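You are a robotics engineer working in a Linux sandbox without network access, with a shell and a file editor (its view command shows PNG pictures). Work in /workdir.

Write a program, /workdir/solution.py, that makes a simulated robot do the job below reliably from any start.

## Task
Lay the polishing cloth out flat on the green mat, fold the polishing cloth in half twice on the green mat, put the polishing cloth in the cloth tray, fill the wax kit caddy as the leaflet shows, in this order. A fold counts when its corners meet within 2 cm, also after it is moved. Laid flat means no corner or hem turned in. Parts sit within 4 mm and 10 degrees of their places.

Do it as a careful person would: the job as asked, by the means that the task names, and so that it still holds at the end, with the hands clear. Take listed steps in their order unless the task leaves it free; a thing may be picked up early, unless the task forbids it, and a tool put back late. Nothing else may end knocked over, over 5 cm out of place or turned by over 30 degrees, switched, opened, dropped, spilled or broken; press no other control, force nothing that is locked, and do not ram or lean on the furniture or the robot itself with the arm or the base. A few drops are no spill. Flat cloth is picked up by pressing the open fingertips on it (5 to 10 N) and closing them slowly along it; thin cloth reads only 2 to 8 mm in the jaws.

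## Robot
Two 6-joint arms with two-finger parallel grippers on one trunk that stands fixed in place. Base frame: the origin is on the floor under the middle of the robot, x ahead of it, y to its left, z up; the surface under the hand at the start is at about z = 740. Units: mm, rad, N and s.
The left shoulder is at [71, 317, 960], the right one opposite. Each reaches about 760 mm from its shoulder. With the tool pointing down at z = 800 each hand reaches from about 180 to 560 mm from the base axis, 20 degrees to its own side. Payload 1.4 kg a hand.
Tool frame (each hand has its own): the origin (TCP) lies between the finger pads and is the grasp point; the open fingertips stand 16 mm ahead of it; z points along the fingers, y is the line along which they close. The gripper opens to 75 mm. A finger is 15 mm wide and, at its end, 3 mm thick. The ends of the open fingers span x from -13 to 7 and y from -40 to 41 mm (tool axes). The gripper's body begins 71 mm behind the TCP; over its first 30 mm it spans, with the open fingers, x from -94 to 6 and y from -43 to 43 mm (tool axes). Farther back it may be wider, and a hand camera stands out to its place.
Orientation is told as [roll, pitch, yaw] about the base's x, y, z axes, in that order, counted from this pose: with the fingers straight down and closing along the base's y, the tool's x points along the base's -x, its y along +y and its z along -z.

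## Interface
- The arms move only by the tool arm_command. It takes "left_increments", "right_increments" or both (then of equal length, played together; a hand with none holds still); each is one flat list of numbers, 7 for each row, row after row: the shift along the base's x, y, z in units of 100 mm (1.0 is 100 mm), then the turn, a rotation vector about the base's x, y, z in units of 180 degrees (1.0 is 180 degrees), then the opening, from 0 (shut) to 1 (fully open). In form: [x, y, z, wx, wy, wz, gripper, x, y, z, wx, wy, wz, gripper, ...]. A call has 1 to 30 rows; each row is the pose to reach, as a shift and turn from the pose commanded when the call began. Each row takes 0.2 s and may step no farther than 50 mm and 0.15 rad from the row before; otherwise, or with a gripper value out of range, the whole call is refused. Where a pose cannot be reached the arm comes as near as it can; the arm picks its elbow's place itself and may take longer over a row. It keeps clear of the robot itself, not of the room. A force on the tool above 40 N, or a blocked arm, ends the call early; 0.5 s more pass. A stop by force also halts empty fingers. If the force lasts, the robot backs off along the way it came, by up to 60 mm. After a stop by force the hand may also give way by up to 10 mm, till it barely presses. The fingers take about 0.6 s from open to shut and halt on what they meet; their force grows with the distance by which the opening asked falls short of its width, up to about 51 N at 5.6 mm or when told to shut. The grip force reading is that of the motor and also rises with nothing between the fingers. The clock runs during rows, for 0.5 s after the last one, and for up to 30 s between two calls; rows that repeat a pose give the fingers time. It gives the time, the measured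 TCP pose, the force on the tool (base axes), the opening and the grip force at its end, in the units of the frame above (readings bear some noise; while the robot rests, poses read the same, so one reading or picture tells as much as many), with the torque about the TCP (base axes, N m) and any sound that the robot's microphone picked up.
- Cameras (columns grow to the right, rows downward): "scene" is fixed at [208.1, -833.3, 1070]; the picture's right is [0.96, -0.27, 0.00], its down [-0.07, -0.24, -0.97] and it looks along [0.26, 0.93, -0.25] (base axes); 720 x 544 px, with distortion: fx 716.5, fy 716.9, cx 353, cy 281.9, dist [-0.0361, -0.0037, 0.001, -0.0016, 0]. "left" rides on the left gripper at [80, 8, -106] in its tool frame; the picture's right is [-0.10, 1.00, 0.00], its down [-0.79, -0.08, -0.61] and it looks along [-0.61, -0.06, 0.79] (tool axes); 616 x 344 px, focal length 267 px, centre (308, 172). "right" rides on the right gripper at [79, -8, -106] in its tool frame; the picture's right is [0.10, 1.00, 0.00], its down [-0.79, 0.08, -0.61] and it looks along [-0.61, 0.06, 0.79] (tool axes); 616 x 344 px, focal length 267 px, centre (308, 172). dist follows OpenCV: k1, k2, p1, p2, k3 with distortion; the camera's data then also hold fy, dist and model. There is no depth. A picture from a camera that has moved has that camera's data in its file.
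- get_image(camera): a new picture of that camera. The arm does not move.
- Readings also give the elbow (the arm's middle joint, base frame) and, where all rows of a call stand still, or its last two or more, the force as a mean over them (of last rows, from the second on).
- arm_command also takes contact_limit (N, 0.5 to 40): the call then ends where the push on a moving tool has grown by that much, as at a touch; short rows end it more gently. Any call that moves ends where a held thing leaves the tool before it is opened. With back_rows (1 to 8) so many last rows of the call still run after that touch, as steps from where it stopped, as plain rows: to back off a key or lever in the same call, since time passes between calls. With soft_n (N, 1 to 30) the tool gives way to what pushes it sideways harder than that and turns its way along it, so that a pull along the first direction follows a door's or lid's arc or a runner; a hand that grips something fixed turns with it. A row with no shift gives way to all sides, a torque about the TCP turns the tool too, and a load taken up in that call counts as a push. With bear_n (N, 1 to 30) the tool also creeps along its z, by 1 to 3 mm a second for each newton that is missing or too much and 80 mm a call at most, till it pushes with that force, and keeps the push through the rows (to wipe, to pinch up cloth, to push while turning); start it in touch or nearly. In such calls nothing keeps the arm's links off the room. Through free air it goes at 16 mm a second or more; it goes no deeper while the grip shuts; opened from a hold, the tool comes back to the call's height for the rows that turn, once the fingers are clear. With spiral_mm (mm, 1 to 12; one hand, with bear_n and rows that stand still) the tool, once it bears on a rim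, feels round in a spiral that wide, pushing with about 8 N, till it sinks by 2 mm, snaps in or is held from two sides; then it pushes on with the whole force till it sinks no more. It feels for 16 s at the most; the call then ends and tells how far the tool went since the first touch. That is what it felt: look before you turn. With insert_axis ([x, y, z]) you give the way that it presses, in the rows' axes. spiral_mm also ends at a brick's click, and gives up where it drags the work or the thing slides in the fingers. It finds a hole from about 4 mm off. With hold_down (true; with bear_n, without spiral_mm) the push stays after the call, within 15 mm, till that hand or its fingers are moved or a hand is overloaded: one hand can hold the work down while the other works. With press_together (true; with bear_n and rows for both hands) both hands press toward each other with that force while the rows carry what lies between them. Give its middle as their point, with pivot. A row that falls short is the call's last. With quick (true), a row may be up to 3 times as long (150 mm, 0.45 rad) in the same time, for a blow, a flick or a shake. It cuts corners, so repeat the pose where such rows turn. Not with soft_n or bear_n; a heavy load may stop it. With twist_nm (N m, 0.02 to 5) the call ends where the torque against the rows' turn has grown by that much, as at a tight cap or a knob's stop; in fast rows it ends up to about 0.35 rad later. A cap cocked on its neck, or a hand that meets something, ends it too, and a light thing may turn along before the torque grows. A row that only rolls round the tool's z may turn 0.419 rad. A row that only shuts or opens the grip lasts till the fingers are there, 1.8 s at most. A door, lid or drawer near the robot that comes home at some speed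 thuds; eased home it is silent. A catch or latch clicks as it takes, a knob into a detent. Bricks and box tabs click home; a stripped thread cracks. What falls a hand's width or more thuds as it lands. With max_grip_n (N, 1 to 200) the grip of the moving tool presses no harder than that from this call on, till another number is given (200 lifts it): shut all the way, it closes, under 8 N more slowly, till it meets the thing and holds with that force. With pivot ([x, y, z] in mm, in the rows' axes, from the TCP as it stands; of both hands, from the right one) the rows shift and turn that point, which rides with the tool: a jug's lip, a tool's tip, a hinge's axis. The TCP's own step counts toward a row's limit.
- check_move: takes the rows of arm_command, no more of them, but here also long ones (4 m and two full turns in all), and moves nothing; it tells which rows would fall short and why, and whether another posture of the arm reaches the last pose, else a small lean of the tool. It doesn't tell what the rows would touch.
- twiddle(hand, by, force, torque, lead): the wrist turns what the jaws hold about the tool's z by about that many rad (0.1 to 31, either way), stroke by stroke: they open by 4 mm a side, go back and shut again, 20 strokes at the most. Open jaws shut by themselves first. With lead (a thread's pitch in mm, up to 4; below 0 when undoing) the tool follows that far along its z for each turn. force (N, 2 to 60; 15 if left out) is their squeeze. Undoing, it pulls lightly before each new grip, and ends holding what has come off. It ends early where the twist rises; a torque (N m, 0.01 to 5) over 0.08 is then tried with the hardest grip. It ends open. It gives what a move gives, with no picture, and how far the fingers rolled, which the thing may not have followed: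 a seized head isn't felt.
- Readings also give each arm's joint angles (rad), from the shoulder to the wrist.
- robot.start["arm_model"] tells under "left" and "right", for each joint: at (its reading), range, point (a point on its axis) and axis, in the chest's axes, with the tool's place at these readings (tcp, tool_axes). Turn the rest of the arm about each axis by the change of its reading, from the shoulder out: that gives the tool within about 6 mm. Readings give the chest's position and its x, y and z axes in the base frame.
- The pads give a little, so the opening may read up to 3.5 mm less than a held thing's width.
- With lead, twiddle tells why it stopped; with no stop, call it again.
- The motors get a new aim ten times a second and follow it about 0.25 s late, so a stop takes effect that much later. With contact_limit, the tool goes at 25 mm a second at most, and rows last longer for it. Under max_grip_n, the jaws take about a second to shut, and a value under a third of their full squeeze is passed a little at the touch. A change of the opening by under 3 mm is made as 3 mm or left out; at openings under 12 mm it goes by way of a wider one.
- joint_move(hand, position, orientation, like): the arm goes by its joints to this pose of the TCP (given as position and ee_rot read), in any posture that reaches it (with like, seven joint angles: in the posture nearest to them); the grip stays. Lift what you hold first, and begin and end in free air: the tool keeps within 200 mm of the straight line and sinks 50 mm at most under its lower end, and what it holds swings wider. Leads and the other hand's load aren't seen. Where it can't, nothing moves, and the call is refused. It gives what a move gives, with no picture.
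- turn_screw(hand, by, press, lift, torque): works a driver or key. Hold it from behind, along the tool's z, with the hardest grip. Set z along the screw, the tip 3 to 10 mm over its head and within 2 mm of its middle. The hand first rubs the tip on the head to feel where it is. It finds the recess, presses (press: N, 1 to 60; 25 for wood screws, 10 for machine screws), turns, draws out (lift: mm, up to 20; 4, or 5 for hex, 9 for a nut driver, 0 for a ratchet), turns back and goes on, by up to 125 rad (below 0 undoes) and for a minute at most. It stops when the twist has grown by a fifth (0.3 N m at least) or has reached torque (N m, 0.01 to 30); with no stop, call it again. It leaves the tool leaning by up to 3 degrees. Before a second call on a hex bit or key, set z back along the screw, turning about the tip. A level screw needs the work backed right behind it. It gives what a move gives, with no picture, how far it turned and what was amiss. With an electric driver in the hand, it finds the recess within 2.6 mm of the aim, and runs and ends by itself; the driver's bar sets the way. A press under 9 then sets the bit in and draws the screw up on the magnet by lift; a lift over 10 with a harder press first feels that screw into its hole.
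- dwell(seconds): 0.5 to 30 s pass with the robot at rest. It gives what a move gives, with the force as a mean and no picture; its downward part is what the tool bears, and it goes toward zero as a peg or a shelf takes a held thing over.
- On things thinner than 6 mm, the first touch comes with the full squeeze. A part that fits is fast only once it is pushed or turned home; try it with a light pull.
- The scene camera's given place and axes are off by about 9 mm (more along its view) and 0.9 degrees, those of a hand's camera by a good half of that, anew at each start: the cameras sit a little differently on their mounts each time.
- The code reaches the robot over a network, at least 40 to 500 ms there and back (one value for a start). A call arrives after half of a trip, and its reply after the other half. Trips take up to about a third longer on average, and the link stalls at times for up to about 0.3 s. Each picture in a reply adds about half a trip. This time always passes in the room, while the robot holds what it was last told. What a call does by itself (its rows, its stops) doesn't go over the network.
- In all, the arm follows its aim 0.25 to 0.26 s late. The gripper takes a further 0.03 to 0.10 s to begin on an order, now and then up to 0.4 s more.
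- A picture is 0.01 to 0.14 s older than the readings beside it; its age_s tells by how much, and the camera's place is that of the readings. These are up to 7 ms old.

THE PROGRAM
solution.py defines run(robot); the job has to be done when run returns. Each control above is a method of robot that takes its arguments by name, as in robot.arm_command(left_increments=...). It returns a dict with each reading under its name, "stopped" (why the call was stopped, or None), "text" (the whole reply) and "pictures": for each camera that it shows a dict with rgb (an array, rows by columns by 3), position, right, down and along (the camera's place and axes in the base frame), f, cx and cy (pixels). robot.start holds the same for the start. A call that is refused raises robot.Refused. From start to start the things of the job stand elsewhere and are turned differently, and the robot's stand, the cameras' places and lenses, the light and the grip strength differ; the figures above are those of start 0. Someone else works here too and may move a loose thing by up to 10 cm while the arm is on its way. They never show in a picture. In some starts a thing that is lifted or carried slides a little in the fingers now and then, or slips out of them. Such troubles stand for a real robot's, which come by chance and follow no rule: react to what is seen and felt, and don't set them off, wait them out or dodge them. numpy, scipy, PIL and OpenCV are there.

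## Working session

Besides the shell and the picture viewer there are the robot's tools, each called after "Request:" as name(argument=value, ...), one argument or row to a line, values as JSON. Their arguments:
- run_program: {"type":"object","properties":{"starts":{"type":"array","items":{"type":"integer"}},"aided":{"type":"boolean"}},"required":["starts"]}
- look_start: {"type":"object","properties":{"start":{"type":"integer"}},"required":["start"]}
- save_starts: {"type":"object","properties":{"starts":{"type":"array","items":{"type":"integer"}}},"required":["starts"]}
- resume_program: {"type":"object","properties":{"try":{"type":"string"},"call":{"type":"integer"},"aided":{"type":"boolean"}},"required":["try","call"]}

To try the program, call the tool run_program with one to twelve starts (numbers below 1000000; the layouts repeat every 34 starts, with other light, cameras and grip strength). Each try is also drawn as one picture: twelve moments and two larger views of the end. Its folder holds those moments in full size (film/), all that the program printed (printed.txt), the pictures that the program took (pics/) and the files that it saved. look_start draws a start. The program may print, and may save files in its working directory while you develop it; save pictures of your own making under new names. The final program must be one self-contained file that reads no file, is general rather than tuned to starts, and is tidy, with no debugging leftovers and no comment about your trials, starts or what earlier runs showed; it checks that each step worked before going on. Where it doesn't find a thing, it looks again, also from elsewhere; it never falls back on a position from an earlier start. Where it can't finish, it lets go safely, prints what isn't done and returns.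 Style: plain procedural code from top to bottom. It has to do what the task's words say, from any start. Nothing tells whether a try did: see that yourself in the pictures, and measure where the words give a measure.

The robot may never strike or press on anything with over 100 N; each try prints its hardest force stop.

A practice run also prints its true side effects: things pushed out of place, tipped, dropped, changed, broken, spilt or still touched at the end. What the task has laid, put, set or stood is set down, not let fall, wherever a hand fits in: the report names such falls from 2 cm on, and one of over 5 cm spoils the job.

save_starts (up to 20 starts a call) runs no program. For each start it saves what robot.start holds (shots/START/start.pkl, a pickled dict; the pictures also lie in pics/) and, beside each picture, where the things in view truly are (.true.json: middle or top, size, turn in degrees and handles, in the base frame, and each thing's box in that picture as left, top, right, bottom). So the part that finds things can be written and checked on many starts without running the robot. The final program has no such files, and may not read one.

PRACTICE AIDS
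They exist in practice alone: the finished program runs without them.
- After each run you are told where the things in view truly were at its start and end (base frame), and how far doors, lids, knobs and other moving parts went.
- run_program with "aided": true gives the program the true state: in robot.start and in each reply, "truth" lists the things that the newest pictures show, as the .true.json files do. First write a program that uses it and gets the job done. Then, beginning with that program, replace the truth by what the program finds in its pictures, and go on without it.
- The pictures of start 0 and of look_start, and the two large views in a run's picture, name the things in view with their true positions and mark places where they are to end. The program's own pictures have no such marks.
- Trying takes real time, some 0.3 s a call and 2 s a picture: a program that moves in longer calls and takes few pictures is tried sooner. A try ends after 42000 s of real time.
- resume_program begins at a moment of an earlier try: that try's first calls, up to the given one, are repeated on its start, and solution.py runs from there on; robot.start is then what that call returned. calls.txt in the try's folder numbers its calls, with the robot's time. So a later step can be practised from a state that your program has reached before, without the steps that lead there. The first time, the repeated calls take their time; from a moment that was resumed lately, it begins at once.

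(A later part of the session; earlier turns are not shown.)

```bash
cd /workdir; cat src/p1_model.py src/p2_motion.py
```

```text
"""Spread, fold and stow the polishing cloth, then fill the wax kit caddy.

Lengths are in mm and angles in rad, in the base frame. Poses are true poses: the errors of
the arms and of the hand cameras are estimated from the mat, the caddy and the fingertips.
"""
import itertools
import pickle, time  #DEV

import cv2
import numpy as np
from scipy.ndimage import gaussian_filter1d, maximum_filter1d, minimum_filter1d
from scipy.optimize import least_squares
from scipy.spatial.transform import Rotation

DEG = np.pi / 180
UP = np.array([0.0, 0.0, 1.0])
HANDS = ("left", "right")
OTHER = {"left": "right", "right": "left"}

# The robot.
SHOULDER = {"left": np.array([60.0, 300.0, 960.0]), "right": np.array([60.0, -300.0, 960.0])}
UPPER_ARM, FOREARM, FOREARM_BEND = 264.0, np.hypot(245, 60), np.arctan2(60, 245)
WRIST_TO_TCP = np.array([44.0, 0.0, 166.3])
TOOL_DOWN = np.diag([-1.0, 1.0, -1.0])
JOINT_LOW = np.array([-2.5, -1.536, 0.035, -1.536, -1.536, -2.059])
JOINT_HIGH = np.array([2.5, 2.059, 3.054, 1.536, 1.536, 2.059])
LINK_MASS = np.array([0.15, 1.47, 0.98, 0.47, 0.4, 0.7])
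FRICTION_LAG = np.array([0.22, 0.42, 0.55, 0.40, 0.45, 0.40]) * DEG
GEAR_PLAY = np.array([0.15, 0.04, 0.02, 0.02, 0.07, 0.05]) * DEG
FULL_OPENING = 75.0
TIP_AHEAD = 16.0
# A finger from its tip on: z in the tool frame, x of its curved back, its thickness.
FINGER_PROFILE = np.array([[16, -6.5, 3], [5, -15, 4.6], [-5, -22.3, 6.5], [-12, -26, 8.2], [-26, -36, 14],
                           [-40, -49, 20], [-52, -66, 23], [-63, -94, 24]])

# Errors of one arm: joint offsets, sag per N m, play under gravity, shift and lean of its
# foot, shift and turn of its camera. Both arms, the mat and the caddy share one estimate.
OFFSET, SAG, PLAY = slice(0, 6), slice(6, 12), slice(12, 18)
SHIFT, LEAN, CAMERA_SHIFT, CAMERA_TURN = slice(18, 21), slice(21, 24), slice(24, 27), slice(27, 30)
ERROR_MEAN = np.r_[np.zeros(6), np.array([0, .03, .1, .2, 0, 0, 0, 0, 0, .1, .1, .35]) * DEG, np.zeros(12)]
ERROR_SPREAD = np.r_[np.array([.7, 1, 1.5, 2, 2, 2.5, 0, .1, .15, .4, .3, 0, 0, .05, .08, .2, .15, .3]) * DEG,
                     7, 3, 3, .3 * DEG, .6 * DEG, 0, 3.5, 3.5, 3.5, np.full(3, .45 * DEG)]
SLOTS = {"left": slice(0, 30), "right": slice(30, 60), "mat": slice(60, 63), "caddy": slice(63, 66)}

# The things of the job.
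TABLE_Z, MAT_Z = 740.0, 743.0
MAT_HALF = np.array([180.0, 210.0])
CLOTH_HALF = np.array([140.0, 170.0])

state = {}


class GiveUp(Exception):
    """The job cannot be carried on."""


def log(*words):  #DEV
    with np.printoptions(precision=1, suppress=True, linewidth=200), open("log.txt", "a") as f:  #DEV
        print("%6.1f %5d" % (state["reading"]["time_s"], time.time() - state["t0"]), *words, file=f)  #DEV


# ---------------------------------------------------------------- geometry

def turn(axis, angle):
    """Rotation matrices about the x (0), y (1) or z (2) axis."""
    angle = np.asarray(angle, float)
    matrix = np.zeros(angle.shape + (3, 3))
    i, j = (axis + 1) % 3, (axis + 2) % 3
    matrix[..., axis, axis] = 1
    matrix[..., i, i] = matrix[..., j, j] = np.cos(angle)
    matrix[..., j, i] = np.sin(angle)
    matrix[..., i, j] = -np.sin(angle)
    return matrix


def spun(vector):
    return Rotation.from_rotvec(vector).as_matrix()


def turn_between(first, second):
    return Rotation.from_matrix(second @ first.T).as_rotvec()


def apply(matrix, vector):
    return np.einsum("...ij,...j->...i", matrix, vector)


def length(vector):
    return np.linalg.norm(vector, axis=-1)


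def unit(vector):
    vector = np.asarray(vector, float)
    return vector / (length(vector)[..., None] + 1e-9)


def bearing(vector):
    return np.arctan2(vector[..., 1], vector[..., 0])


def heading(angle):
    return np.stack([np.cos(angle), np.sin(angle)], -1)


def wrapped(angle):
    return (angle + np.pi) % (2 * np.pi) - np.pi


def across(vector):
    return np.stack([-vector[..., 1], vector[..., 0]], -1)


def at_height(xy, z):
    xy = np.asarray(xy, float)[..., :2]
    return np.concatenate([xy, np.broadcast_to(np.asarray(z, float)[..., None], xy.shape[:-1] + (1,))], -1)


def combinations(*choices):
    """One flat array for each argument, together holding every combination."""
    return [grid.ravel() for grid in np.meshgrid(*choices, indexing="ij")]


def tool_turn(yaw, tilt=0.0, side=0.0, spin=0.0):
    """Tool axes: fingers down and facing yaw, then tilted forward, to the side, and spun."""
    return turn(2, yaw) @ turn(1, -np.asarray(tilt)) @ turn(0, side) @ turn(2, spin) @ TOOL_DOWN


# ---------------------------------------------------------------- arm model

def chain(hand, q):
    """Joint places, joint axes, TCP and tool axes of a flawless arm."""
    frame = turn(2, q[..., 0])
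    place = SHOULDER[hand] + np.zeros(q.shape[:-1] + (3,))
    places, axes = [place], [frame[..., 2]]
    steps = (((20, 0, 0), 1, 0), ((0, 0, UPPER_ARM), 1, np.pi / 2), ((245, 0, 60), 1, np.pi / 2),
             ((0, 0, -74), 0, 0), ((0, 0, 0), 2, 0))
    for joint, (link, axis, zero) in enumerate(steps, 1):
        place = place + frame @ np.array(link, float)
        frame = frame @ turn(axis, q[..., joint] - zero)
        places.append(place)
        axes.append(frame[..., axis])
    frame = frame @ TOOL_DOWN
    return np.stack(places, -2), np.stack(axes, -2), place + frame @ WRIST_TO_TCP, frame


def solve_chain(hand, position, axes):
    """Joint angles of a flawless arm; not a number where the pose is too far."""
    wrist = position - axes @ WRIST_TO_TCP - SHOULDER[hand]
    swing = bearing(wrist)
    rest = turn(2, -swing) @ axes @ TOOL_DOWN
    pitch = np.arctan2(rest[..., 0, 2], rest[..., 2, 2])
    out = length(wrist[..., :2]) - 20 + 74 * np.sin(pitch)
    up = wrist[..., 2] + 74 * np.cos(pitch)
    span = np.hypot(out, up)
    with np.errstate(invalid="ignore"):
        shoulder = np.arctan2(out, up) - np.arccos((UPPER_ARM ** 2 + span ** 2 - FOREARM ** 2) / (2 * UPPER_ARM * span))
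        elbow = np.arccos((span ** 2 - UPPER_ARM ** 2 - FOREARM ** 2) / (2 * UPPER_ARM * FOREARM)) + FOREARM_BEND
    return np.stack([swing, shoulder, elbow, pitch - shoulder - elbow + np.pi,
                     -np.arcsin(np.clip(rest[..., 1, 2], -1, 1)), np.arctan2(rest[..., 1, 0], rest[..., 1, 1])], -1)


def gravity_torque(hand, q):
    places, axes, _, tool = chain(hand, q)
    centres = (places + np.concatenate([places[..., 1:, :], places[..., 5:, :]], -2)) / 2
    centres[..., 5, :] += tool @ np.array([5.0, 0.0, 70.0])
    weight = 9.81e-3 * LINK_MASS[:, None]
    moment = np.flip(np.cumsum(np.flip(weight * centres, -2), -2), -2) - np.cumsum(weight[::-1], 0)[::-1] * places
    return np.sum(np.cross(UP, moment) * axes, -1)


def errors_of(name):
    return state["estimate"][SLOTS[name]]


def joint_error(hand, q):
    errors, torque = errors_of(hand), gravity_torque(hand, q)
    return errors[OFFSET] + errors[SAG] * torque + errors[PLAY] * np.tanh(torque / 0.05)


def true_pose(hand, q, sense=0.0):
    """Where the tool is when the motors read q; sense is the way that each joint last went."""
    errors = errors_of(hand)
    _, _, position, axes = chain(hand, q + joint_error(hand, q) - GEAR_PLAY * sense)
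    lean = spun(errors[LEAN])
    return SHOULDER[hand] + errors[SHIFT] + (position - SHOULDER[hand]) @ lean.T, lean @ axes


def motor_angles(hand, position, axes):
    errors = errors_of(hand)
    lean = spun(errors[LEAN])
    q = solve_chain(hand, SHOULDER[hand] + (position - SHOULDER[hand] - errors[SHIFT]) @ lean, lean.T @ axes)
    return q - joint_error(hand, q - errors[OFFSET])


def slack(q):
    """How far the joints are from their ends and the arm from being stretched; below 0 is out of reach."""
    ends = np.minimum(q - JOINT_LOW, JOINT_HIGH - q).min(-1) - 0.035
    return np.nan_to_num(np.minimum(ends, (q[..., 2] - FOREARM_BEND - 0.3) / 2), nan=-1.0)


def camera_pose(hand, position, axes):
    errors, (place, turned) = errors_of(hand), state["mount"][hand]
    return position + axes @ (place + errors[CAMERA_SHIFT]), axes @ spun(errors[CAMERA_TURN]) @ turned


def read_angles(hand):
    angles, sign = state["reading"][hand + "_joint angles"], 1 if hand == "left" else -1
    return np.array([-sign * angles[0], angles[1], angles[3], angles[4], sign * (angles[5] - np.pi / 2), sign * angles[6]])


def read_sense(hand):
    return np.tanh((state["aim"][hand] - read_angles(hand)) / 0.004)


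def tool_pose(hand):
    return true_pose(hand, read_angles(hand), read_sense(hand))


def jaw_width(hand):
    return state["reading"][hand + "_grip_width"]


def wake(robot):
    """Take over the start readings; nothing is known yet of the room."""
    state.clear()
    state.update(robot=robot, reading=robot.start, aim={}, goal={}, sense={}, grip={}, mount={}, lens={},
                 holding={}, parts={}, fixtures={}, pictures=[])
    state["t0"] = time.time()  #DEV
    state["estimate"] = np.r_[ERROR_MEAN, ERROR_MEAN, np.zeros(6)]
    state["doubt"] = np.diag(np.r_[ERROR_SPREAD, ERROR_SPREAD, np.zeros(6)] ** 2)
    for hand in HANDS:
        q, picture = read_angles(hand), robot.start["pictures"][hand]
        _, _, position, axes = chain(hand, q)
        state["aim"][hand], state["goal"][hand], state["sense"][hand] = q, q, np.zeros(6)
        state["grip"][hand] = jaw_width(hand)
        state["mount"][hand] = (axes.T @ (picture["position"] - position), axes.T @ given_axes(picture))
        state["lens"][hand] = (picture["f"], np.array([picture["cx"], picture["cy"]]), picture["rgb"].shape[1::-1])


def given_axes(picture):
    return Rotation.from_matrix(np.array([picture["right"], picture["down"], picture["along"]]).T).as_matrix()


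# ---------------------------------------------------------------- clearance

def hand_points(opening):
    """Points on the fingers, the gripper's body and the camera's stick, in the tool frame."""
    points = []
    for z, back, thick in FINGER_PROFILE:
        for x, side in itertools.product(np.linspace(6, back, 2 + int(6 - back) // 22), (-1, 1)):
            points += [(x, side * opening / 2, z), (x, side * (opening / 2 + thick * (1 - (6 - x) / 170)), z)]
    points += itertools.product((-94, -69, -44, -19, 6), (-47, -24, 0, 24, 47), (-71, -98))
    points += [(x, 0, -112) for x in (20, 40, 60)]
    points += itertools.product((70, 102), (-19, 19), (-98, -128))
    return np.array(points, float)


def arm_balls(hand, q):
    """Centres and radii of balls that cover the wrist and the two long links."""
    places, _, position, axes = chain(hand, q + errors_of(hand)[OFFSET])
    shoulder, elbow, knuckle, wrist = (places[..., k, :] for k in (1, 2, 3, 4))
    centres = [wrist + axes[..., 2] * 40, wrist, (wrist + knuckle) / 2, knuckle]
    centres += [elbow + (knuckle - elbow) * k / 4 for k in range(4)] + [(shoulder + elbow) / 2]
    return np.stack(centres, -2) + errors_of(hand)[SHIFT], np.array([36, 52, 52, 42, 45, 40, 40, 40, 45.0])


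def box_distance(points, box):
    centre, axes, half = box
    beyond = np.abs((points - centre) @ axes) - half
    return length(np.maximum(beyond, 0)) + np.minimum(beyond.max(-1), 0)


def post_distance(points, xy, radius, top):
    out, up = length(points[..., :2] - xy) - radius, points[..., 2] - top
    return np.hypot(np.maximum(out, 0), np.maximum(up, 0)) + np.minimum(np.maximum(out, up), 0)


def room_distance(points, ignore=()):
    """Distance from points to the nearest thing that stands on the table or belongs to the robot's trunk."""
    nearest = box_distance(points, (np.array([-20.0, 0, 875]), np.eye(3), np.array([150.0, 400, 45])))
    nearest = np.minimum(nearest, post_distance(points, np.array([-40.0, 0]), 60, 1700))
    for name, box in state["fixtures"].items():
        if name not in ignore:
            nearest = np.minimum(nearest, box_distance(points, box))
    for name, part in state["parts"].items():
        if name not in ignore:
            for radius, height in part["shape"]:
                nearest = np.minimum(nearest, post_distance(points, part["xy"], radius, part["foot"] + height))
    return nearest


def clearance(hand, q, opening, ignore=(), other=None):
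    """Least gap between an arm at q and the room or the other arm; the fingertips may touch the table."""
    position, axes = true_pose(hand, q)
    model = hand_points(opening)
    points = position[..., None, :] + model @ np.swapaxes(axes, -1, -2)
    centres, radii = arm_balls(hand, q)
    gap = np.minimum(room_distance(points, ignore).min(-1), (room_distance(centres[..., :8, :], ignore) - radii[:8]).min(-1))
    gap = np.minimum(gap, points[..., model[:, 2] < -30, 2].min(-1) - TABLE_Z)
    if "arm" not in ignore:
        other = state["goal"][OTHER[hand]] if other is None else other
        gap = np.minimum(gap, arms_gap(hand, q, other))
    return np.nan_to_num(gap, nan=-99.0)


def arms_gap(hand, q, other):
    balls = []
    for name, angles in ((hand, q), (OTHER[hand], other)):
        centres, radii = arm_balls(name, angles)
        position, axes = true_pose(name, angles)
        extra = np.array([[-44, 0, -75], [-5, 0, -45], [0, 0, -5], [84, 0, -112], [40, 0, -112.0]])
        balls.append((np.concatenate([centres, position[..., None, :] + extra @ np.swapaxes(axes, -1, -2)], -2),
                      np.r_[radii, 68, 52, 30, 24, 15]))
    (mine, my_radii), (theirs, their_radii) = balls
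    return (length(mine[..., :, None, :] - theirs[..., None, :, :]) - my_radii[:, None] - their_radii).min((-1, -2))


# ---------------------------------------------------------------- motion

def goal_pose(hand):
    return true_pose(hand, state["goal"][hand])


def straight(first, second, count):
    """Poses on the line from one pose to another, without the first."""
    share = np.arange(1, count + 1)[:, None] / count
    return first[0] + share * (second[0] - first[0]), spun(share * turn_between(first[1], second[1])) @ first[1]


def line_rows(hand, start, position, axes, step):
    first = true_pose(hand, start)
    count = max(length(position - first[0]) / step, length(turn_between(first[1], axes)) / min(0.12, step / 120))
    return motor_angles(hand, *straight(first, (position, axes), int(np.ceil(count + 1e-6))))


def joint_rows(hand, start, end, step):
    shares = np.linspace(0, 1, 41)
    effort = np.r_[0, np.cumsum(row_effort(hand, start + shares[:, None] * (end - start), step, 0.12) + 1e-9)]
    shares = np.interp(np.linspace(0, effort[-1], int(np.ceil(effort[-1])) + 1)[1:], effort, shares)
    return start + shares[:, None] * (end - start)


def play(paths, grips=None, rest=0, **options):
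    """Run rows of motor angles, for one hand or both. Tells whether all of them were carried out."""
    grips = grips or {}
    count = rest + max([len(rows) for rows in paths.values()] + [np.size(grip) for grip in grips.values()])
    tracks, pieces = {}, np.ones(count, int)
    for hand in set(paths) | set(grips):
        rows, grip = np.reshape(paths.get(hand, state["goal"][hand]), (-1, 6)), np.atleast_1d(grips.get(hand, state["grip"][hand]))
        if np.isnan(rows).any():
            raise GiveUp("a pose is out of reach")
        aims = led_by_friction(hand, rows[np.minimum(np.arange(count), len(rows) - 1)])
        tracks[hand] = aims, grip[np.minimum(np.arange(count), len(grip) - 1)]
        pieces = np.maximum(pieces, np.ceil(row_effort(hand, aims, 47.0, 0.14)).astype(int))
    marks = np.concatenate([row + np.arange(1, number + 1) / number for row, number in enumerate(pieces)])
    for begin in range(0, len(marks), 30):
        increments = {}
        for hand, (aims, grip) in tracks.items():
            chunk = marks[begin:begin + 30]
            rows = np.stack([np.interp(chunk, np.arange(count + 1), column) for column in aims.T], -1)
            increments[hand + "_increments"] = to_increments(hand, rows, grip[np.ceil(chunk).astype(int) - 1])
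        reading = state["reading"] = state["robot"].arm_command(**increments, **options)
        for hand in tracks:  #DEV
            log(" ", hand, len(increments[hand + "_increments"]) // 7, "rows to", goal_pose(hand)[0], "off", tool_pose(hand)[0] - goal_pose(hand)[0], "F", reading[hand + "_force"], "w", jaw_width(hand), reading["stopped"] or "", [(k, v) for k, v in reading.items() if not k.startswith(("left_", "right_", "chest", "time", "text", "pictures", "stopped", "truth", "left joints", "right joints"))] or "")  #DEV
        if reading["stopped"] or any("out of reach" in key for key in reading):
            log("  TEXT", [line for line in reading["text"].splitlines() if not line.startswith(("left_", "right_", "chest", "time", "left joints", "right joints"))])  #DEV
            for hand in tracks:
                state["goal"][hand] = state["aim"][hand] = read_angles(hand)
                state["sense"][hand] = np.zeros(6)
            return False
    return True


def row_effort(hand, rows, step, swing):
    """The steps from row to row, as shares of the longest allowed shift or turn."""
    _, _, positions, axes = chain(hand, rows)
    turns = Rotation.from_matrix(axes[1:] @ np.swapaxes(axes[:-1], 1, 2)).magnitude()
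    return np.maximum(length(np.diff(positions, axis=0)) / step, turns / swing)


def led_by_friction(hand, rows):
    """The aims for the motors, from the present one on: each joint is led by as much as friction holds it back."""
    aims = [state["aim"][hand]]
    for q in rows:
        moved = np.any(q != state["goal"][hand])
        state["sense"][hand] = np.clip(state["sense"][hand] + (q - state["goal"][hand]) / 0.003, -1, 1)
        state["goal"][hand] = q
        aims.append(q + FRICTION_LAG * state["sense"][hand] if moved else aims[-1])
    return np.array(aims)


def to_increments(hand, aims, grips):
    _, _, origin, origin_axes = chain(hand, state["aim"][hand])
    _, _, positions, axes = chain(hand, aims)
    state["aim"][hand], state["grip"][hand] = aims[-1], grips[-1]
    rows = np.c_[(positions - origin) / 100, turn_between(origin_axes, axes) / np.pi, np.clip(np.divide(grips, FULL_OPENING), 0, 1)]
    return rows.ravel().tolist()


def slide(hand, position, axes=None, step=25.0, grip=None, **options):
    """Move the tool on a straight line."""
    axes = goal_pose(hand)[1] if axes is None else axes
    rows = line_rows(hand, state["goal"][hand], np.asarray(position, float), axes, step)
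    return play({hand: rows}, None if grip is None else {hand: grip}, **options)


def settle(hands, within=1.5, tries=2):
    """Push the joints that friction has left short of their goal."""
    for _ in range(tries):
        increments = {}
        for hand in hands:
            if length(tool_pose(hand)[0] - goal_pose(hand)[0]) > within:
                q, aim = read_angles(hand), state["aim"][hand]
                missing = state["goal"][hand] + GEAR_PLAY * read_sense(hand) - q
                way = np.sign(missing)
                pushed = q + missing + way * np.maximum(FRICTION_LAG * 0.8, way * (aim - q))
                pushed = np.where(np.abs(missing) > 0.1 * DEG, pushed, aim)
                pushed = state["goal"][hand] + np.clip(pushed - state["goal"][hand], -2 * DEG, 2 * DEG)
                increments[hand + "_increments"] = to_increments(hand, pushed[None], [state["grip"][hand]])
        if not increments:
            return
        state["reading"] = state["robot"].arm_command(**increments)
        log("  settle", [tool_pose(hand)[0] - goal_pose(hand)[0] for hand in hands])  #DEV


def raised(hand, q, rise):
    """The posture that holds the tool higher, tilted outward as far as the wrist needs; or None."""
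    position, axes = true_pose(hand, q)
    outward = np.array([np.cos(q[0]), np.sin(q[0]), 0.0])
    tilt, back = combinations(np.arange(0, 70, 6) * DEG, np.array([0.0, 25, 50, -25]))
    options = motor_angles(hand, position + rise * UP - back[:, None] * outward, spun(tilt[:, None] * np.cross(outward, UP)) @ axes)
    cost = np.where(slack(options) > 0.01, tilt + np.abs(back) / 60, np.inf)
    return options[np.argmin(cost)] if np.isfinite(cost.min()) else None


def route(hand, end, opening, ignore=(), step=42.0, load=None):
    """Rows to a posture that keep clear of the room: direct if possible, else over the top."""
    start = state["goal"][hand]

    def gaps(rows):
        gap = clearance(hand, rows, opening, ignore)
        position, axes = true_pose(hand, rows)
        gap = np.minimum(gap, position[:, 2] - MAT_Z)
        if load is not None:
            points = position[:, None] + load @ np.swapaxes(axes, 1, 2)
            gap = np.minimum(gap, np.minimum(room_distance(points, ignore), points[..., 2] - TABLE_Z).min(-1))
        return gap

    first, last = gaps(np.array([start, end]))
    best, best_score = None, -np.inf
    for rise_start, rise_end in sorted(itertools.product((0, 50, 110, 180), repeat=2), key=sum):
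        stops = [start, raised(hand, start, rise_start) if rise_start else start, raised(hand, end, rise_end) if rise_end else end, end]
        if any(stop is None for stop in stops):
            continue
        legs = [(a, b) for a, b in zip(stops, stops[1:]) if a is not b]
        fine = np.vstack([joint_rows(hand, a, b, 14.0) for a, b in legs])
        way = np.cumsum(length(np.diff(true_pose(hand, np.vstack([start, fine]))[0], axis=0)))
        wanted = np.minimum(25, np.minimum(first - 2 + 0.2 * way, last - 2 + 0.2 * (way[-1] - way)))
        score = (gaps(fine) - wanted).min()
        if score > best_score:
            best, best_score = legs, score
        if score >= 0:
            break
    if best_score < -15:
        return None
    return np.vstack([joint_rows(hand, a, b, step) for a, b in best])


def leaning(hand, position, axes):
    """Tilt, side tilt and spin of the tool, counted from the way that the arm reaches."""
    rest = turn(2, -bearing(position - SHOULDER[hand])) @ axes @ TOOL_DOWN
    return np.array([-np.arctan2(rest[0, 2], rest[2, 2]), -np.arcsin(rest[1, 2]), np.arctan2(rest[1, 0], rest[1, 1])])


def carry_rows(hand, positions, end=None):
    """Rows that take the TCP through the positions to the leaning end, tilted outward as far as the arm needs; or None."""
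    first = leaning(hand, *goal_pose(hand))
    end = np.array([0, 0, np.clip(first[2], -1.6, 1.6)]) if end is None else end
    tilt, side, spin = np.linspace(first, end, len(positions) + 1)[1:].T[..., None]
    extra = np.arange(-60, 96, 2.5) * DEG
    options = motor_angles(hand, positions[:, None], tool_turn(bearing(positions - SHOULDER[hand])[:, None], tilt + extra, side, spin))
    gap = clearance(hand, options, 10.0, ("arm",))
    cost = np.where((slack(options) > 0) & (gap > 0), extra ** 2 + (np.maximum(20 - gap, 0) / 10) ** 2, np.inf)
    cost[-1] *= 20
    if not np.isfinite(cost.min(1)).all():  #DEV
        log("NO WAY rows", hand, positions[~np.isfinite(cost.min(1))].round().tolist(), "slack", slack(options).max(1)[~np.isfinite(cost.min(1))].round(2).tolist(), "spin", spin[~np.isfinite(cost.min(1))].ravel() / DEG)  #DEV
    jump = 0.03 * (np.arange(len(extra))[:, None] - np.arange(len(extra))) ** 2
    total, came_from = jump[np.argmin(np.abs(extra))] + cost[0], []
    for row_cost in cost[1:]:
        came_from.append(np.argmin(total + jump, 1))
        total = np.min(total + jump, 1) + row_cost
    chosen = [int(np.argmin(total))]
    if not np.isfinite(total[chosen[0]]):
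        return None
    for links in came_from[::-1]:
        chosen.append(links[chosen[-1]])
    return options[np.arange(len(positions)), chosen[::-1]]


def carry(ways, step=28.0, ends=None, **options):
    """Take one hand or both along their points, in step with each other."""
    ways = {hand: np.vstack([goal_pose(hand)[0], way]) for hand, way in ways.items()}
    legs = np.max([length(np.diff(way, axis=0)) for way in ways.values()], 0)
    along = np.r_[0, np.cumsum(legs + 1e-6)]
    marks = np.linspace(0, along[-1], int(np.ceil(along[-1] / step)) + 1)[1:]
    paths = {}
    for hand, way in ways.items():
        paths[hand] = carry_rows(hand, np.stack([np.interp(marks, along, column) for column in way.T], -1), (ends or {}).get(hand))
        if paths[hand] is None:
            log("NO WAY", hand, way.round().tolist(), leaning(hand, *goal_pose(hand)) / DEG)  #DEV
            raise GiveUp("the %s hand cannot carry the cloth that way" % hand)
    return play(paths, **options)


def facing(hand, position, yaw):
    """The upright leaning that comes nearest to facing yaw at this position."""
    return np.array([0, 0, np.clip(wrapped(yaw - bearing(position - SHOULDER[hand])), -1.75, 1.75)])


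def travel(hand, end, grip=None, ignore=(), step=42.0, load=None):
    """Go to a posture through free air."""
    opening = state["grip"][hand] if grip is None else grip
    rows = route(hand, end, max(opening, jaw_width(hand)), ignore, step, load)
    if rows is None and OTHER[hand] not in state["holding"]:
        park(OTHER[hand])
        rows = route(hand, end, max(opening, jaw_width(hand)), ignore, step, load)
    if rows is None:
        raise GiveUp("there is no free way for the %s arm" % hand)
    return play({hand: rows}, {hand: opening})


def park(hand):
    """Fold an arm away, high up on its own side."""
    sign = 1 if hand == "left" else -1
    q = np.array([sign * 0.75, -0.15, 1.65, 1.35, 0.0, 0.0])
    if np.abs(state["goal"][hand] - q).max() > 0.05:
        rows = route(hand, q, jaw_width(hand))
        if rows is not None:
            play({hand: rows})
```

```bash
cd /workdir; cat src/p3_sight.py src/p4_cloth_sight.py
```

```text
# ---------------------------------------------------------------- cameras and calibration

def project(view, points):
    local = (points - view["place"]) @ view["axes"]
    return local[..., :2] / np.maximum(local[..., 2:], 1e-3) * view["f"] + view["centre"]


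def rays(view, pixels):
    flat = (np.asarray(pixels, float) - view["centre"]) / view["f"]
    return at_height(flat, 1.0) @ view["axes"].T


def on_plane(view, pixels, z):
    ray = rays(view, pixels)
    return view["place"] + ray * ((z - view["place"][2]) / np.minimum(ray[..., 2], -1e-3))[..., None]


def sample(image, pixels):
    """Colours or values of a picture at any array of pixels."""
    flat = np.asarray(pixels, np.float32).reshape(-1, 2)
    padded = np.resize(flat, (-(-len(flat) // 1000), 1000, 2))
    values = cv2.remap(image, padded, None, cv2.INTER_LINEAR, borderMode=cv2.BORDER_REPLICATE)
    return values.reshape((-1,) + image.shape[2:])[:len(flat)].reshape(pixels.shape[:-1] + image.shape[2:])


def free_pixels(hand, opening):
    """The part of a hand's picture that its own gripper does not hide."""
    f, centre, size = state["lens"][hand]
    place, axes = camera_pose(hand, np.zeros(3), np.eye(3))
    view = {"place": place, "axes": axes, "f": f, "centre": centre}
    points = hand_points(opening)
    points = points[points[:, 0] < 10]
    mask = np.ones(size[::-1], np.uint8)
    finger = points[:, 2] > -70
    for part in (finger & (np.arange(len(points)) // 2 % 2 == 0), finger & (np.arange(len(points)) // 2 % 2 == 1), ~finger):
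        cv2.fillConvexPoly(mask, cv2.convexHull(project(view, points[part]).round().astype(np.int32)), 0)
    rail = project(view, np.array([[8, -60, -62], [8, 60, -62], [8, 60, -100], [8, -60, -100.0]]))
    cv2.fillConvexPoly(mask, rail.round().astype(np.int32), 0)
    return cv2.erode(mask, np.ones((7, 7), np.uint8))


def sees(view, points):
    """Whether points fall on the free part of a picture."""
    pixels = project(view, points)
    inside = np.all((pixels > 2) & (pixels < np.array(view["free"].shape[::-1]) - 3), -1)
    return inside & (sample(view["free"], np.clip(pixels, -9, 9999)) > 0)


def look(hand):
    """A new picture with the best known pose of its camera."""
    picture = state["robot"].get_image(camera=hand)["pictures"][hand]
    place, turned = state["mount"][hand]
    axes = given_axes(picture) @ turned.T
    q = solve_chain(hand, picture["position"] - axes @ place, axes)
    view = {"hand": hand, "rgb": picture["rgb"], "q": read_angles(hand) if np.isnan(q).any() else q,
            "sense": read_sense(hand), "opening": jaw_width(hand), "f": picture["f"],
            "centre": np.array([picture["cx"], picture["cy"]])}
    place_view(view)
    state["pictures"].append(view)
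    view["number"] = len(state["pictures"])  #DEV
    log("  picture", view["number"], hand)  #DEV
    return view


def place_view(view):
    view["place"], view["axes"] = camera_pose(view["hand"], *true_pose(view["hand"], view["q"], view["sense"]))
    view["free"] = free_pixels(view["hand"], view["opening"])
    view["soft"] = cv2.GaussianBlur(view["rgb"].astype(np.float32), (0, 0), 0.8) + 4


def camera_slopes(view, target):
    """How the camera shifts and turns, relative to the target, with each number of the estimate."""
    hand = view["hand"]
    places, axes, _, tool = chain(hand, view["q"] + joint_error(hand, view["q"]))
    torque = gravity_torque(hand, view["q"])
    joints = np.vstack([np.cross(axes, view["place"] - places).T, axes.T])
    own = np.zeros((6, 30))
    own[:, OFFSET], own[:, SAG], own[:, PLAY] = joints, joints * torque, joints * np.tanh(torque / 0.05)
    own[:3, SHIFT], own[:3, CAMERA_SHIFT], own[3:, CAMERA_TURN] = np.eye(3), tool, tool
    own[:, LEAN] = np.vstack([np.cross(np.eye(3), view["place"] - SHOULDER[hand]).T, np.eye(3)])
    slopes = np.zeros((6, len(state["estimate"])))
    slopes[:, SLOTS[hand]] = own
    swing = np.cross(UP, view["place"] - at_height(errors_of(target), 0))
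    slopes[:, SLOTS[target]] = -np.array([[1, 0, 0, 0, 0, 0], [0, 1, 0, 0, 0, 0], [*swing, *UP]]).T
    return slopes


def learn(slopes, miss, noise):
    """Kalman update of the estimate."""
    gain = state["doubt"] @ slopes.T @ np.linalg.inv(slopes @ state["doubt"] @ slopes.T + noise)
    state["estimate"] = state["estimate"] + gain @ miss
    state["doubt"] = state["doubt"] - gain @ slopes @ state["doubt"]


def register(view, target, misfit, gates):
    """Fit a picture's camera to the edges of the mat or the caddy, and learn from the correction.

    misfit(view) gives each edge point's distance, in pixels, from the target's nearest edge.
    """
    slopes = camera_slopes(view, target)
    jitter = np.diag(np.r_[np.full(3, 0.7), np.full(3, 0.15 * DEG)] ** 2)
    root = np.linalg.cholesky(slopes @ state["doubt"] @ slopes.T + jitter)

    def moved(numbers):
        change = root @ numbers
        return dict(view, place=view["place"] + change[:3], axes=spun(change[3:]) @ view["axes"])

    numbers = np.zeros(6)
    for gate in gates:
        near = np.abs(misfit(moved(numbers))) < gate
        if near.sum() < 40:
            return False
        weight = min(1.0, np.sqrt(60 / near.sum())) / max(0.4, gate / 8)

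        def residuals(numbers):
            miss = np.clip(misfit(moved(numbers))[near], -2 * gate, 2 * gate)
            return np.r_[weight * miss / np.sqrt(1 + (3 * miss / gate) ** 2) ** 0.5, numbers]

        fit = least_squares(residuals, numbers, method="lm", max_nfev=80)
        numbers = fit.x
    log("   ", target, "points", near.sum(), "of", len(near), "rms %.2f" % np.std(misfit(moved(numbers))[near]), "surprise %.1f" % length(numbers), "shift", (root @ numbers)[:3], "turn", (root @ numbers)[3:] / DEG)  #DEV
    if length(numbers) > 9:
        return False
    seen = fit.jac[:-6] @ np.linalg.inv(root)
    basis, triangle = np.linalg.qr(seen)
    before = errors_of(target).copy()
    learn(triangle @ slopes, triangle @ root @ numbers - basis.T @ fit.fun[:-6], triangle @ jitter @ triangle.T + np.eye(6))
    fitted, after = moved(numbers), errors_of(target)
    swing = turn(2, after[2] - before[2])
    view["place"] = at_height(after, 0) + swing @ (fitted["place"] - at_height(before, 0))
    view["axes"] = swing @ fitted["axes"]
    return True


def place_target(target, pose, spread):
    """Start the estimate of the mat's or the caddy's place and turn afresh."""
    slot = SLOTS[target]
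    state["estimate"][slot] = pose
    state["doubt"][slot, :] = state["doubt"][:, slot] = 0
    state["doubt"][slot, slot] = np.diag(np.square(spread))


def to_local(target, points):
    x, y, yaw = errors_of(target)
    return (points[..., :2] - (x, y)) @ turn(2, yaw)[:2, :2]


def from_local(target, points):
    x, y, yaw = errors_of(target)
    return np.asarray(points, float) @ turn(2, yaw)[:2, :2].T + (x, y)


def learn_fingertips(hand):
    """Tie the camera to the fingers, whose outline is the same in all pictures of the open hand."""
    f, centre, _ = state["lens"][hand]
    images = [view["soft"] for view in state["pictures"] if view["hand"] == hand and view["opening"] > FULL_OPENING - 1]
    profile = FINGER_PROFILE[:4]
    outline = np.vstack([np.c_[np.full(4, 5.5), profile[:, 2], profile[:, 0]][::-1], [5.5, 0, TIP_AHEAD],
                         np.c_[profile[:, 1], np.zeros(4), profile[:, 0]]]) + (0, FULL_OPENING / 2, 0)
    outline = np.vstack([np.linspace(a, b, 5, endpoint=False) for a, b in zip(outline, outline[1:])])

    def expected(points, change=np.zeros(6)):
        kept = state["estimate"].copy()
        errors_of(hand)[CAMERA_SHIFT.start:] += change
        place, axes = camera_pose(hand, np.zeros(3), np.eye(3))
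        state["estimate"] = kept
        return project({"place": place, "axes": axes, "f": f, "centre": centre}, points)

    miss = []
    for side in (-1, 1):
        pixels = expected(outline * (1, side, 1))
        normals = unit(across(np.gradient(pixels, axis=0)))
        shift = np.zeros(2)
        for span, step in ((22, 1.0), (1.5, 0.25)):
            shifts = shift + table_grid((-span, -span), (span + step, span + step), step).reshape(-1, 2)
            spots = pixels + shifts[:, None]
            contrast = sum(np.sqrt(length(sample(image, spots + normals) - sample(image, spots - normals))) for image in images)
            shift = shifts[np.argmax(contrast.mean(1))]
        miss += list(shift)
    tips = np.array([[0, side * (FULL_OPENING / 2 + 2), 5.0] for side in (-1, 1)])
    slopes = np.zeros((4, len(state["estimate"])))
    slopes[:, SLOTS[hand]][:, CAMERA_SHIFT.start:] = np.array([(expected(tips, change) - expected(tips)).ravel() * 1e3 for change in np.eye(6) * 1e-3]).T
    log("  fingertips", hand, "miss", np.array(miss))  #DEV
    if abs(miss[0] - miss[2]) > 20 or abs(miss[1] - miss[3]) > 6:
        return False
    learn(slopes, np.array(miss), np.eye(4) * 0.7 ** 2)
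    return True


def viewpoint(hand, points, wish, opening=0.0, ignore=(), steady=25.0):
    """A posture whose camera is near the wished place and shows the points."""
    tilt, side, spin, dx, dy, dz = combinations(np.array([-20, -8, 4, 16, 30, 45]) * DEG, np.arange(-30, 31, 15) * DEG,
                                                np.arange(-100, 101, 25) * DEG, [0, -45, -100, -170], [0, -50, 50], [0, -45, 45])
    outward = unit(at_height(wish - SHOULDER[hand], 0))
    places = wish + dx[:, None] * outward + dy[:, None] * np.cross(UP, outward) + dz[:, None] * UP
    axes = tool_turn(bearing(places - SHOULDER[hand]), tilt, side, spin)
    offset, camera_axes = camera_pose(hand, np.zeros(3), axes)
    f, centre, size = state["lens"][hand]
    local = (points - places[:, None]) @ camera_axes
    pixels = np.clip(local[..., :2] / np.maximum(local[..., 2:], 1e-3) * f + centre, -1, size) + 1
    room = cv2.distanceTransform(np.pad(free_pixels(hand, opening), 1), cv2.DIST_L2, 3)
    shown = np.minimum(room[pixels[..., 1].astype(int), pixels[..., 0].astype(int)], 12).mean(1) / 12
    cost = 900 * (1 - shown) + length(places - wish)
    order = np.argsort(cost)[:3000]
    q = motor_angles(hand, (places - offset)[order], axes[order])
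    cost = cost[order] + steady * np.abs(q - state["goal"][hand]).max(1)
    usable = np.nonzero(slack(q) > 0.01)[0]
    usable = usable[np.argsort(cost[usable])]
    for begin in range(0, len(usable), 60):
        batch = usable[begin:begin + 60]
        clear = (clearance(hand, q[batch], opening, tuple(ignore) + (() if OTHER[hand] in state["holding"] else ("arm",))) > 25) & (true_pose(hand, q[batch])[0][:, 2] > state.get("floor", 800))
        if clear.any():
            return q[batch[np.argmax(clear)]]
    return None


def look_from(hand, points, wish, opening=0.0):
    q = viewpoint(hand, points, np.asarray(wish, float), opening)
    if q is not None:
        travel(hand, q, opening)
    return look(hand)


# ---------------------------------------------------------------- the mat

def mat_mask(soft):
    red, green, blue = np.moveaxis(soft, -1, 0)
    return (green > red * 1.04) & (green > blue * 0.98) & (green > 35) & (green < 180) & (green < red * 1.7)


def mat_points():
    corners = np.array([[1, 1], [0, 1], [-1, 1], [-1, 0], [-1, -1], [0, -1], [1, -1], [1, 0], [0, 0]])
    return at_height(from_local("mat", corners * MAT_HALF), MAT_Z)


def mat_edge_pixels(view):
    """Pixels where the mat borders on the wood, with the direction toward the wood."""
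    mask = cv2.morphologyEx(mat_mask(view["soft"]).astype(np.uint8), cv2.MORPH_OPEN, np.ones((3, 3)))
    outlines = [c[:, 0] for c in cv2.findContours(mask, cv2.RETR_EXTERNAL, cv2.CHAIN_APPROX_NONE)[0] if cv2.contourArea(c) > 400]
    pixels = np.vstack(outlines + [np.zeros((1, 2), int)])[::2].astype(float)
    blurred = cv2.GaussianBlur(mask.astype(np.float32), (0, 0), 2.5)
    outward = -unit(sample(np.dstack([cv2.Sobel(blurred, cv2.CV_32F, 1, 0), cv2.Sobel(blurred, cv2.CV_32F, 0, 1)]), pixels))
    steps = np.arange(-3, 6.01, 0.25)
    profile = sample(view["soft"], pixels[:, None] + steps[:, None] * outward[:, None])
    red, green, blue = profile[:, -3:].mean(1).T
    wood = (red > green * 1.03) & (red < green * 1.42) & (green > blue * 1.15) & (red > profile[:, 0, 0] * 1.4)
    wood &= np.all((pixels > 6) & (pixels < np.array(mask.shape[::-1]) - 7), 1)
    rise = np.diff(profile[..., 0] + profile[..., 1], axis=1)
    weight = np.maximum(rise - 0.5 * rise.max(1, keepdims=True), 0)
    return (pixels + (weight @ (steps[1:] - 0.125) / (weight.sum(1) + 1e-9))[:, None] * outward)[wood], outward[wood]


def register_on_mat(view, gates=(8, 3, 1.5)):
    pixels, outward = mat_edge_pixels(view)
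    flat = at_height((pixels - view["centre"]) / view["f"], 1.0)
    corners = mat_points()[[0, 2, 4, 6, 0]]
    middle = mat_points()[8]

    def misfit(view):
        starts, ends = corners[:-1].copy(), corners[1:].copy()
        facing = np.sum((view["place"] - starts) * ((starts + ends) / 2 - middle), 1) > 0
        starts[facing, 2] = ends[facing, 2] = TABLE_Z
        lines = np.cross(starts - view["place"], ends - view["place"]) @ view["axes"]
        lines /= length(lines[:, :2])[:, None]
        distance = flat @ lines.T * view["f"] + 1000 * (outward @ lines[:, :2].T < 0.9)
        return distance[np.arange(len(flat)), np.argmin(np.abs(distance), 1)]

    return register(view, "mat", misfit, gates)


def table_grid(low, high, cell):
    x, y = np.meshgrid(np.arange(low[0], high[0], cell), np.arange(low[1], high[1], cell))
    return np.stack([x, y], -1)


def locate_mat(views):
    """Best place and turn of the mat's rectangle over the green that the pictures show, and its share seen."""
    cell = 8.0
    grid = table_grid((-100, -1000), (1100, 1000), cell)
    votes = np.zeros(grid.shape[:2], np.float32)
    for view in views:
        points = at_height(grid, MAT_Z)
        colours = sample(view["soft"], np.clip(project(view, points), -9, 9999))
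        wood = (colours[..., 0] > colours[..., 1] * 1.03) & (colours[..., 0] < colours[..., 1] * 1.42) & (colours[..., 1] > colours[..., 2] * 1.15)
        votes += sees(view, points) * (mat_mask(colours) * 1.0 - wood + 0.7 * cloth_mask(colours))
    votes = np.clip(votes, -1, 1)
    best = (-np.inf, None)
    for yaw in np.arange(-45, 45, 3) * DEG:
        local = table_grid((-280, -280), (281, 281), cell) @ turn(2, yaw)[:2, :2]
        kernel = np.all(np.abs(local) < MAT_HALF, -1).astype(np.float32)
        score = cv2.filter2D(votes, -1, kernel / kernel.sum(), borderType=cv2.BORDER_CONSTANT)
        best = max(best, (float(score.max()), (*grid.reshape(-1, 2)[score.argmax()], yaw)))
    return np.array(best[1]), best[0]


def cloth_mask(soft):
    red, green, blue = np.moveaxis(soft, -1, 0)
    return (red > green * 1.42) & (green > blue * 0.95) & (red > 60) & (red < green * 3.2)


def calibrate():
    """Find the mat and learn the errors of both arms from pictures of it."""
    state["floor"] = 930.0
    views = [look(hand) for hand in HANDS]
    for hand, x, y in (("right", 420, -150), ("left", 420, 150), ("right", 420, -500), ("left", 420, 500)):
        pose, share = locate_mat(views)
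        log("mat", pose[:2], pose[2] / DEG, "share %.2f" % share)  #DEV
        if share > 0.6:
            break
        spot = np.array([x, y, MAT_Z])
        views.append(look_from(hand, spot + 150 * np.array([[1, 1, 0], [1, -1, 0], [-1, 1, 0], [-1, -1, 0]]), spot + (-170, 0, 420), FULL_OPENING))
    else:
        pose, share = locate_mat(views)
        if share < 0.4:
            raise GiveUp("the green mat was not found")
    place_target("mat", pose, (25, 25, 4 * DEG))
    for hand in sorted(HANDS, key=lambda name: length(SHOULDER[name][:2] - pose[:2])):
        sign = 1 if hand == "left" else -1
        if arms_gap(hand, state["goal"][hand], state["goal"][OTHER[hand]]) < 400:
            park(OTHER[hand])
        fitted, tips = 0, False
        for number, offset in enumerate(((-230, 60, 400), (-60, 200, 360), (-120, -120, 330), (-200, 160, 300), (-40, 40, 420),
                                         (-150, 250, 420), (-250, -60, 330), (-100, 100, 300))):
            view = look_from(hand, mat_points(), mat_points()[8] + np.array(offset) * (1, sign, 1), FULL_OPENING)
            fitted += register_on_mat(view, (8, 3, 1.5) if fitted > 1 else (50, 25, 10, 4, 1.5))
            tips = tips or (number >= 3 and learn_fingertips(hand))
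            if fitted >= 4 and tips:
                break
        else:
            raise GiveUp("the %s camera could not be calibrated on the mat" % hand)
    log("mat", errors_of("mat")[:2], errors_of("mat")[2] / DEG)  #DEV


# ---------------------------------------------------------------- seeing the cloth

def cloth_outline(views):
    """The outline of the cloth on the mat's plane, at steps of 2 mm, anticlockwise; or None."""
    cell, middle = 1.5, errors_of("mat")[:2]
    grid = table_grid(middle - (300, 480), middle + (300, 380), cell)
    points = at_height(grid, MAT_Z + 2)
    on_mat = np.all(np.abs(to_local("mat", grid)) < MAT_HALF - 4, -1)
    cloth, bare = np.zeros(on_mat.shape, bool), np.zeros(on_mat.shape, bool)
    for view in views:
        colours = sample(view["soft"], np.clip(project(view, points), -9, 9999))
        red, green, blue = np.moveaxis(colours, -1, 0)
        orange = cloth_mask(colours) | (on_mat & (red > green * 1.27) & (red > 70))
        seen = sees(view, points)
        cloth |= seen & orange
        bare |= seen & ~orange & np.where(on_mat, mat_mask(colours), (green > blue * 1.15) | (blue > red * 1.3))
    mask = cv2.morphologyEx((cloth & ~bare).astype(np.uint8), cv2.MORPH_CLOSE, np.ones((3, 3)))
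    mask = cv2.morphologyEx(mask, cv2.MORPH_OPEN, np.ones((3, 3)))
    outlines = [c for c in cv2.findContours(mask, cv2.RETR_EXTERNAL, cv2.CHAIN_APPROX_NONE)[0] if cv2.contourArea(c) * cell ** 2 > 2500]
    if not outlines:
        return None
    outline = grid[0, 0] + cell * max(outlines, key=cv2.contourArea)[::-1, 0]
    outline = gaussian_filter1d(outline, 1.0, axis=0, mode="wrap")
    closed = np.vstack([outline, outline[:1]])
    along = np.r_[0, np.cumsum(length(np.diff(closed, axis=0)))]
    return np.stack([np.interp(np.arange(0, along[-1], 2.0), along, column) for column in closed.T], -1)


def area_of(outline):
    return cv2.contourArea(outline.astype(np.float32))


def tips_of(outline):
    """The outline's peaks: place, outward direction, angle, and how far the sides are from straight."""
    reach = 16
    before, after = np.roll(outline, reach, 0) - outline, np.roll(outline, -reach, 0) - outline
    angle = (bearing(before) - bearing(after)) % (2 * np.pi)
    tips = []
    for index in np.nonzero((angle < 140 * DEG) & (angle == minimum_filter1d(angle, 21, mode="wrap")))[0]:
        crooked = max(np.abs((outline[(index + way * np.arange(2, reach)) % len(outline)] - outline[index]) @ across(unit(side))).max()
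                      for way, side in ((-1, before[index]), (1, after[index])))
        tips.append({"xy": outline[index], "out": -unit(unit(before[index]) + unit(after[index])), "angle": angle[index], "crooked": crooked})
    return tips


def near_hand():
    return "left" if errors_of("mat")[1] > 20 else "right"


def survey_cloth():
    """Look at the whole mat from above and give the cloth's outline."""
    middle = mat_points()[8]
    hand = near_hand()
    park(OTHER[hand])
    points = at_height(from_local("mat", table_grid((-180, -240), (181, 241), 30).reshape(-1, 2)), MAT_Z)
    views, unseen = [], points
    while len(unseen) and len(views) < 3:
        views.append(look_from(hand, unseen, middle + (-30, 0, 390), FULL_OPENING))
        register_on_mat(views[-1])
        unseen = unseen[~np.all([sees(views[-1], unseen + shift) for shift in ((9, 9, 0), (9, -9, 0), (-9, 9, 0), (-9, -9, 0))], 0)]
    state.setdefault("surveys", []).append([view["number"] for view in views])  #DEV
    return cloth_outline(views)


def fit_rectangle(outline):
    """Corners of the least rectangle round the outline, anticlockwise and beginning with a long side."""
    corners = cv2.boxPoints(cv2.minAreaRect(outline.astype(np.float32))).astype(float)
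    if (corners[2] - corners[1]) @ across(corners[1] - corners[0]) < 0:
        corners = corners[::-1]
    return np.roll(corners, int(length(corners[1] - corners[0]) < length(corners[2] - corners[1])), 0)
```

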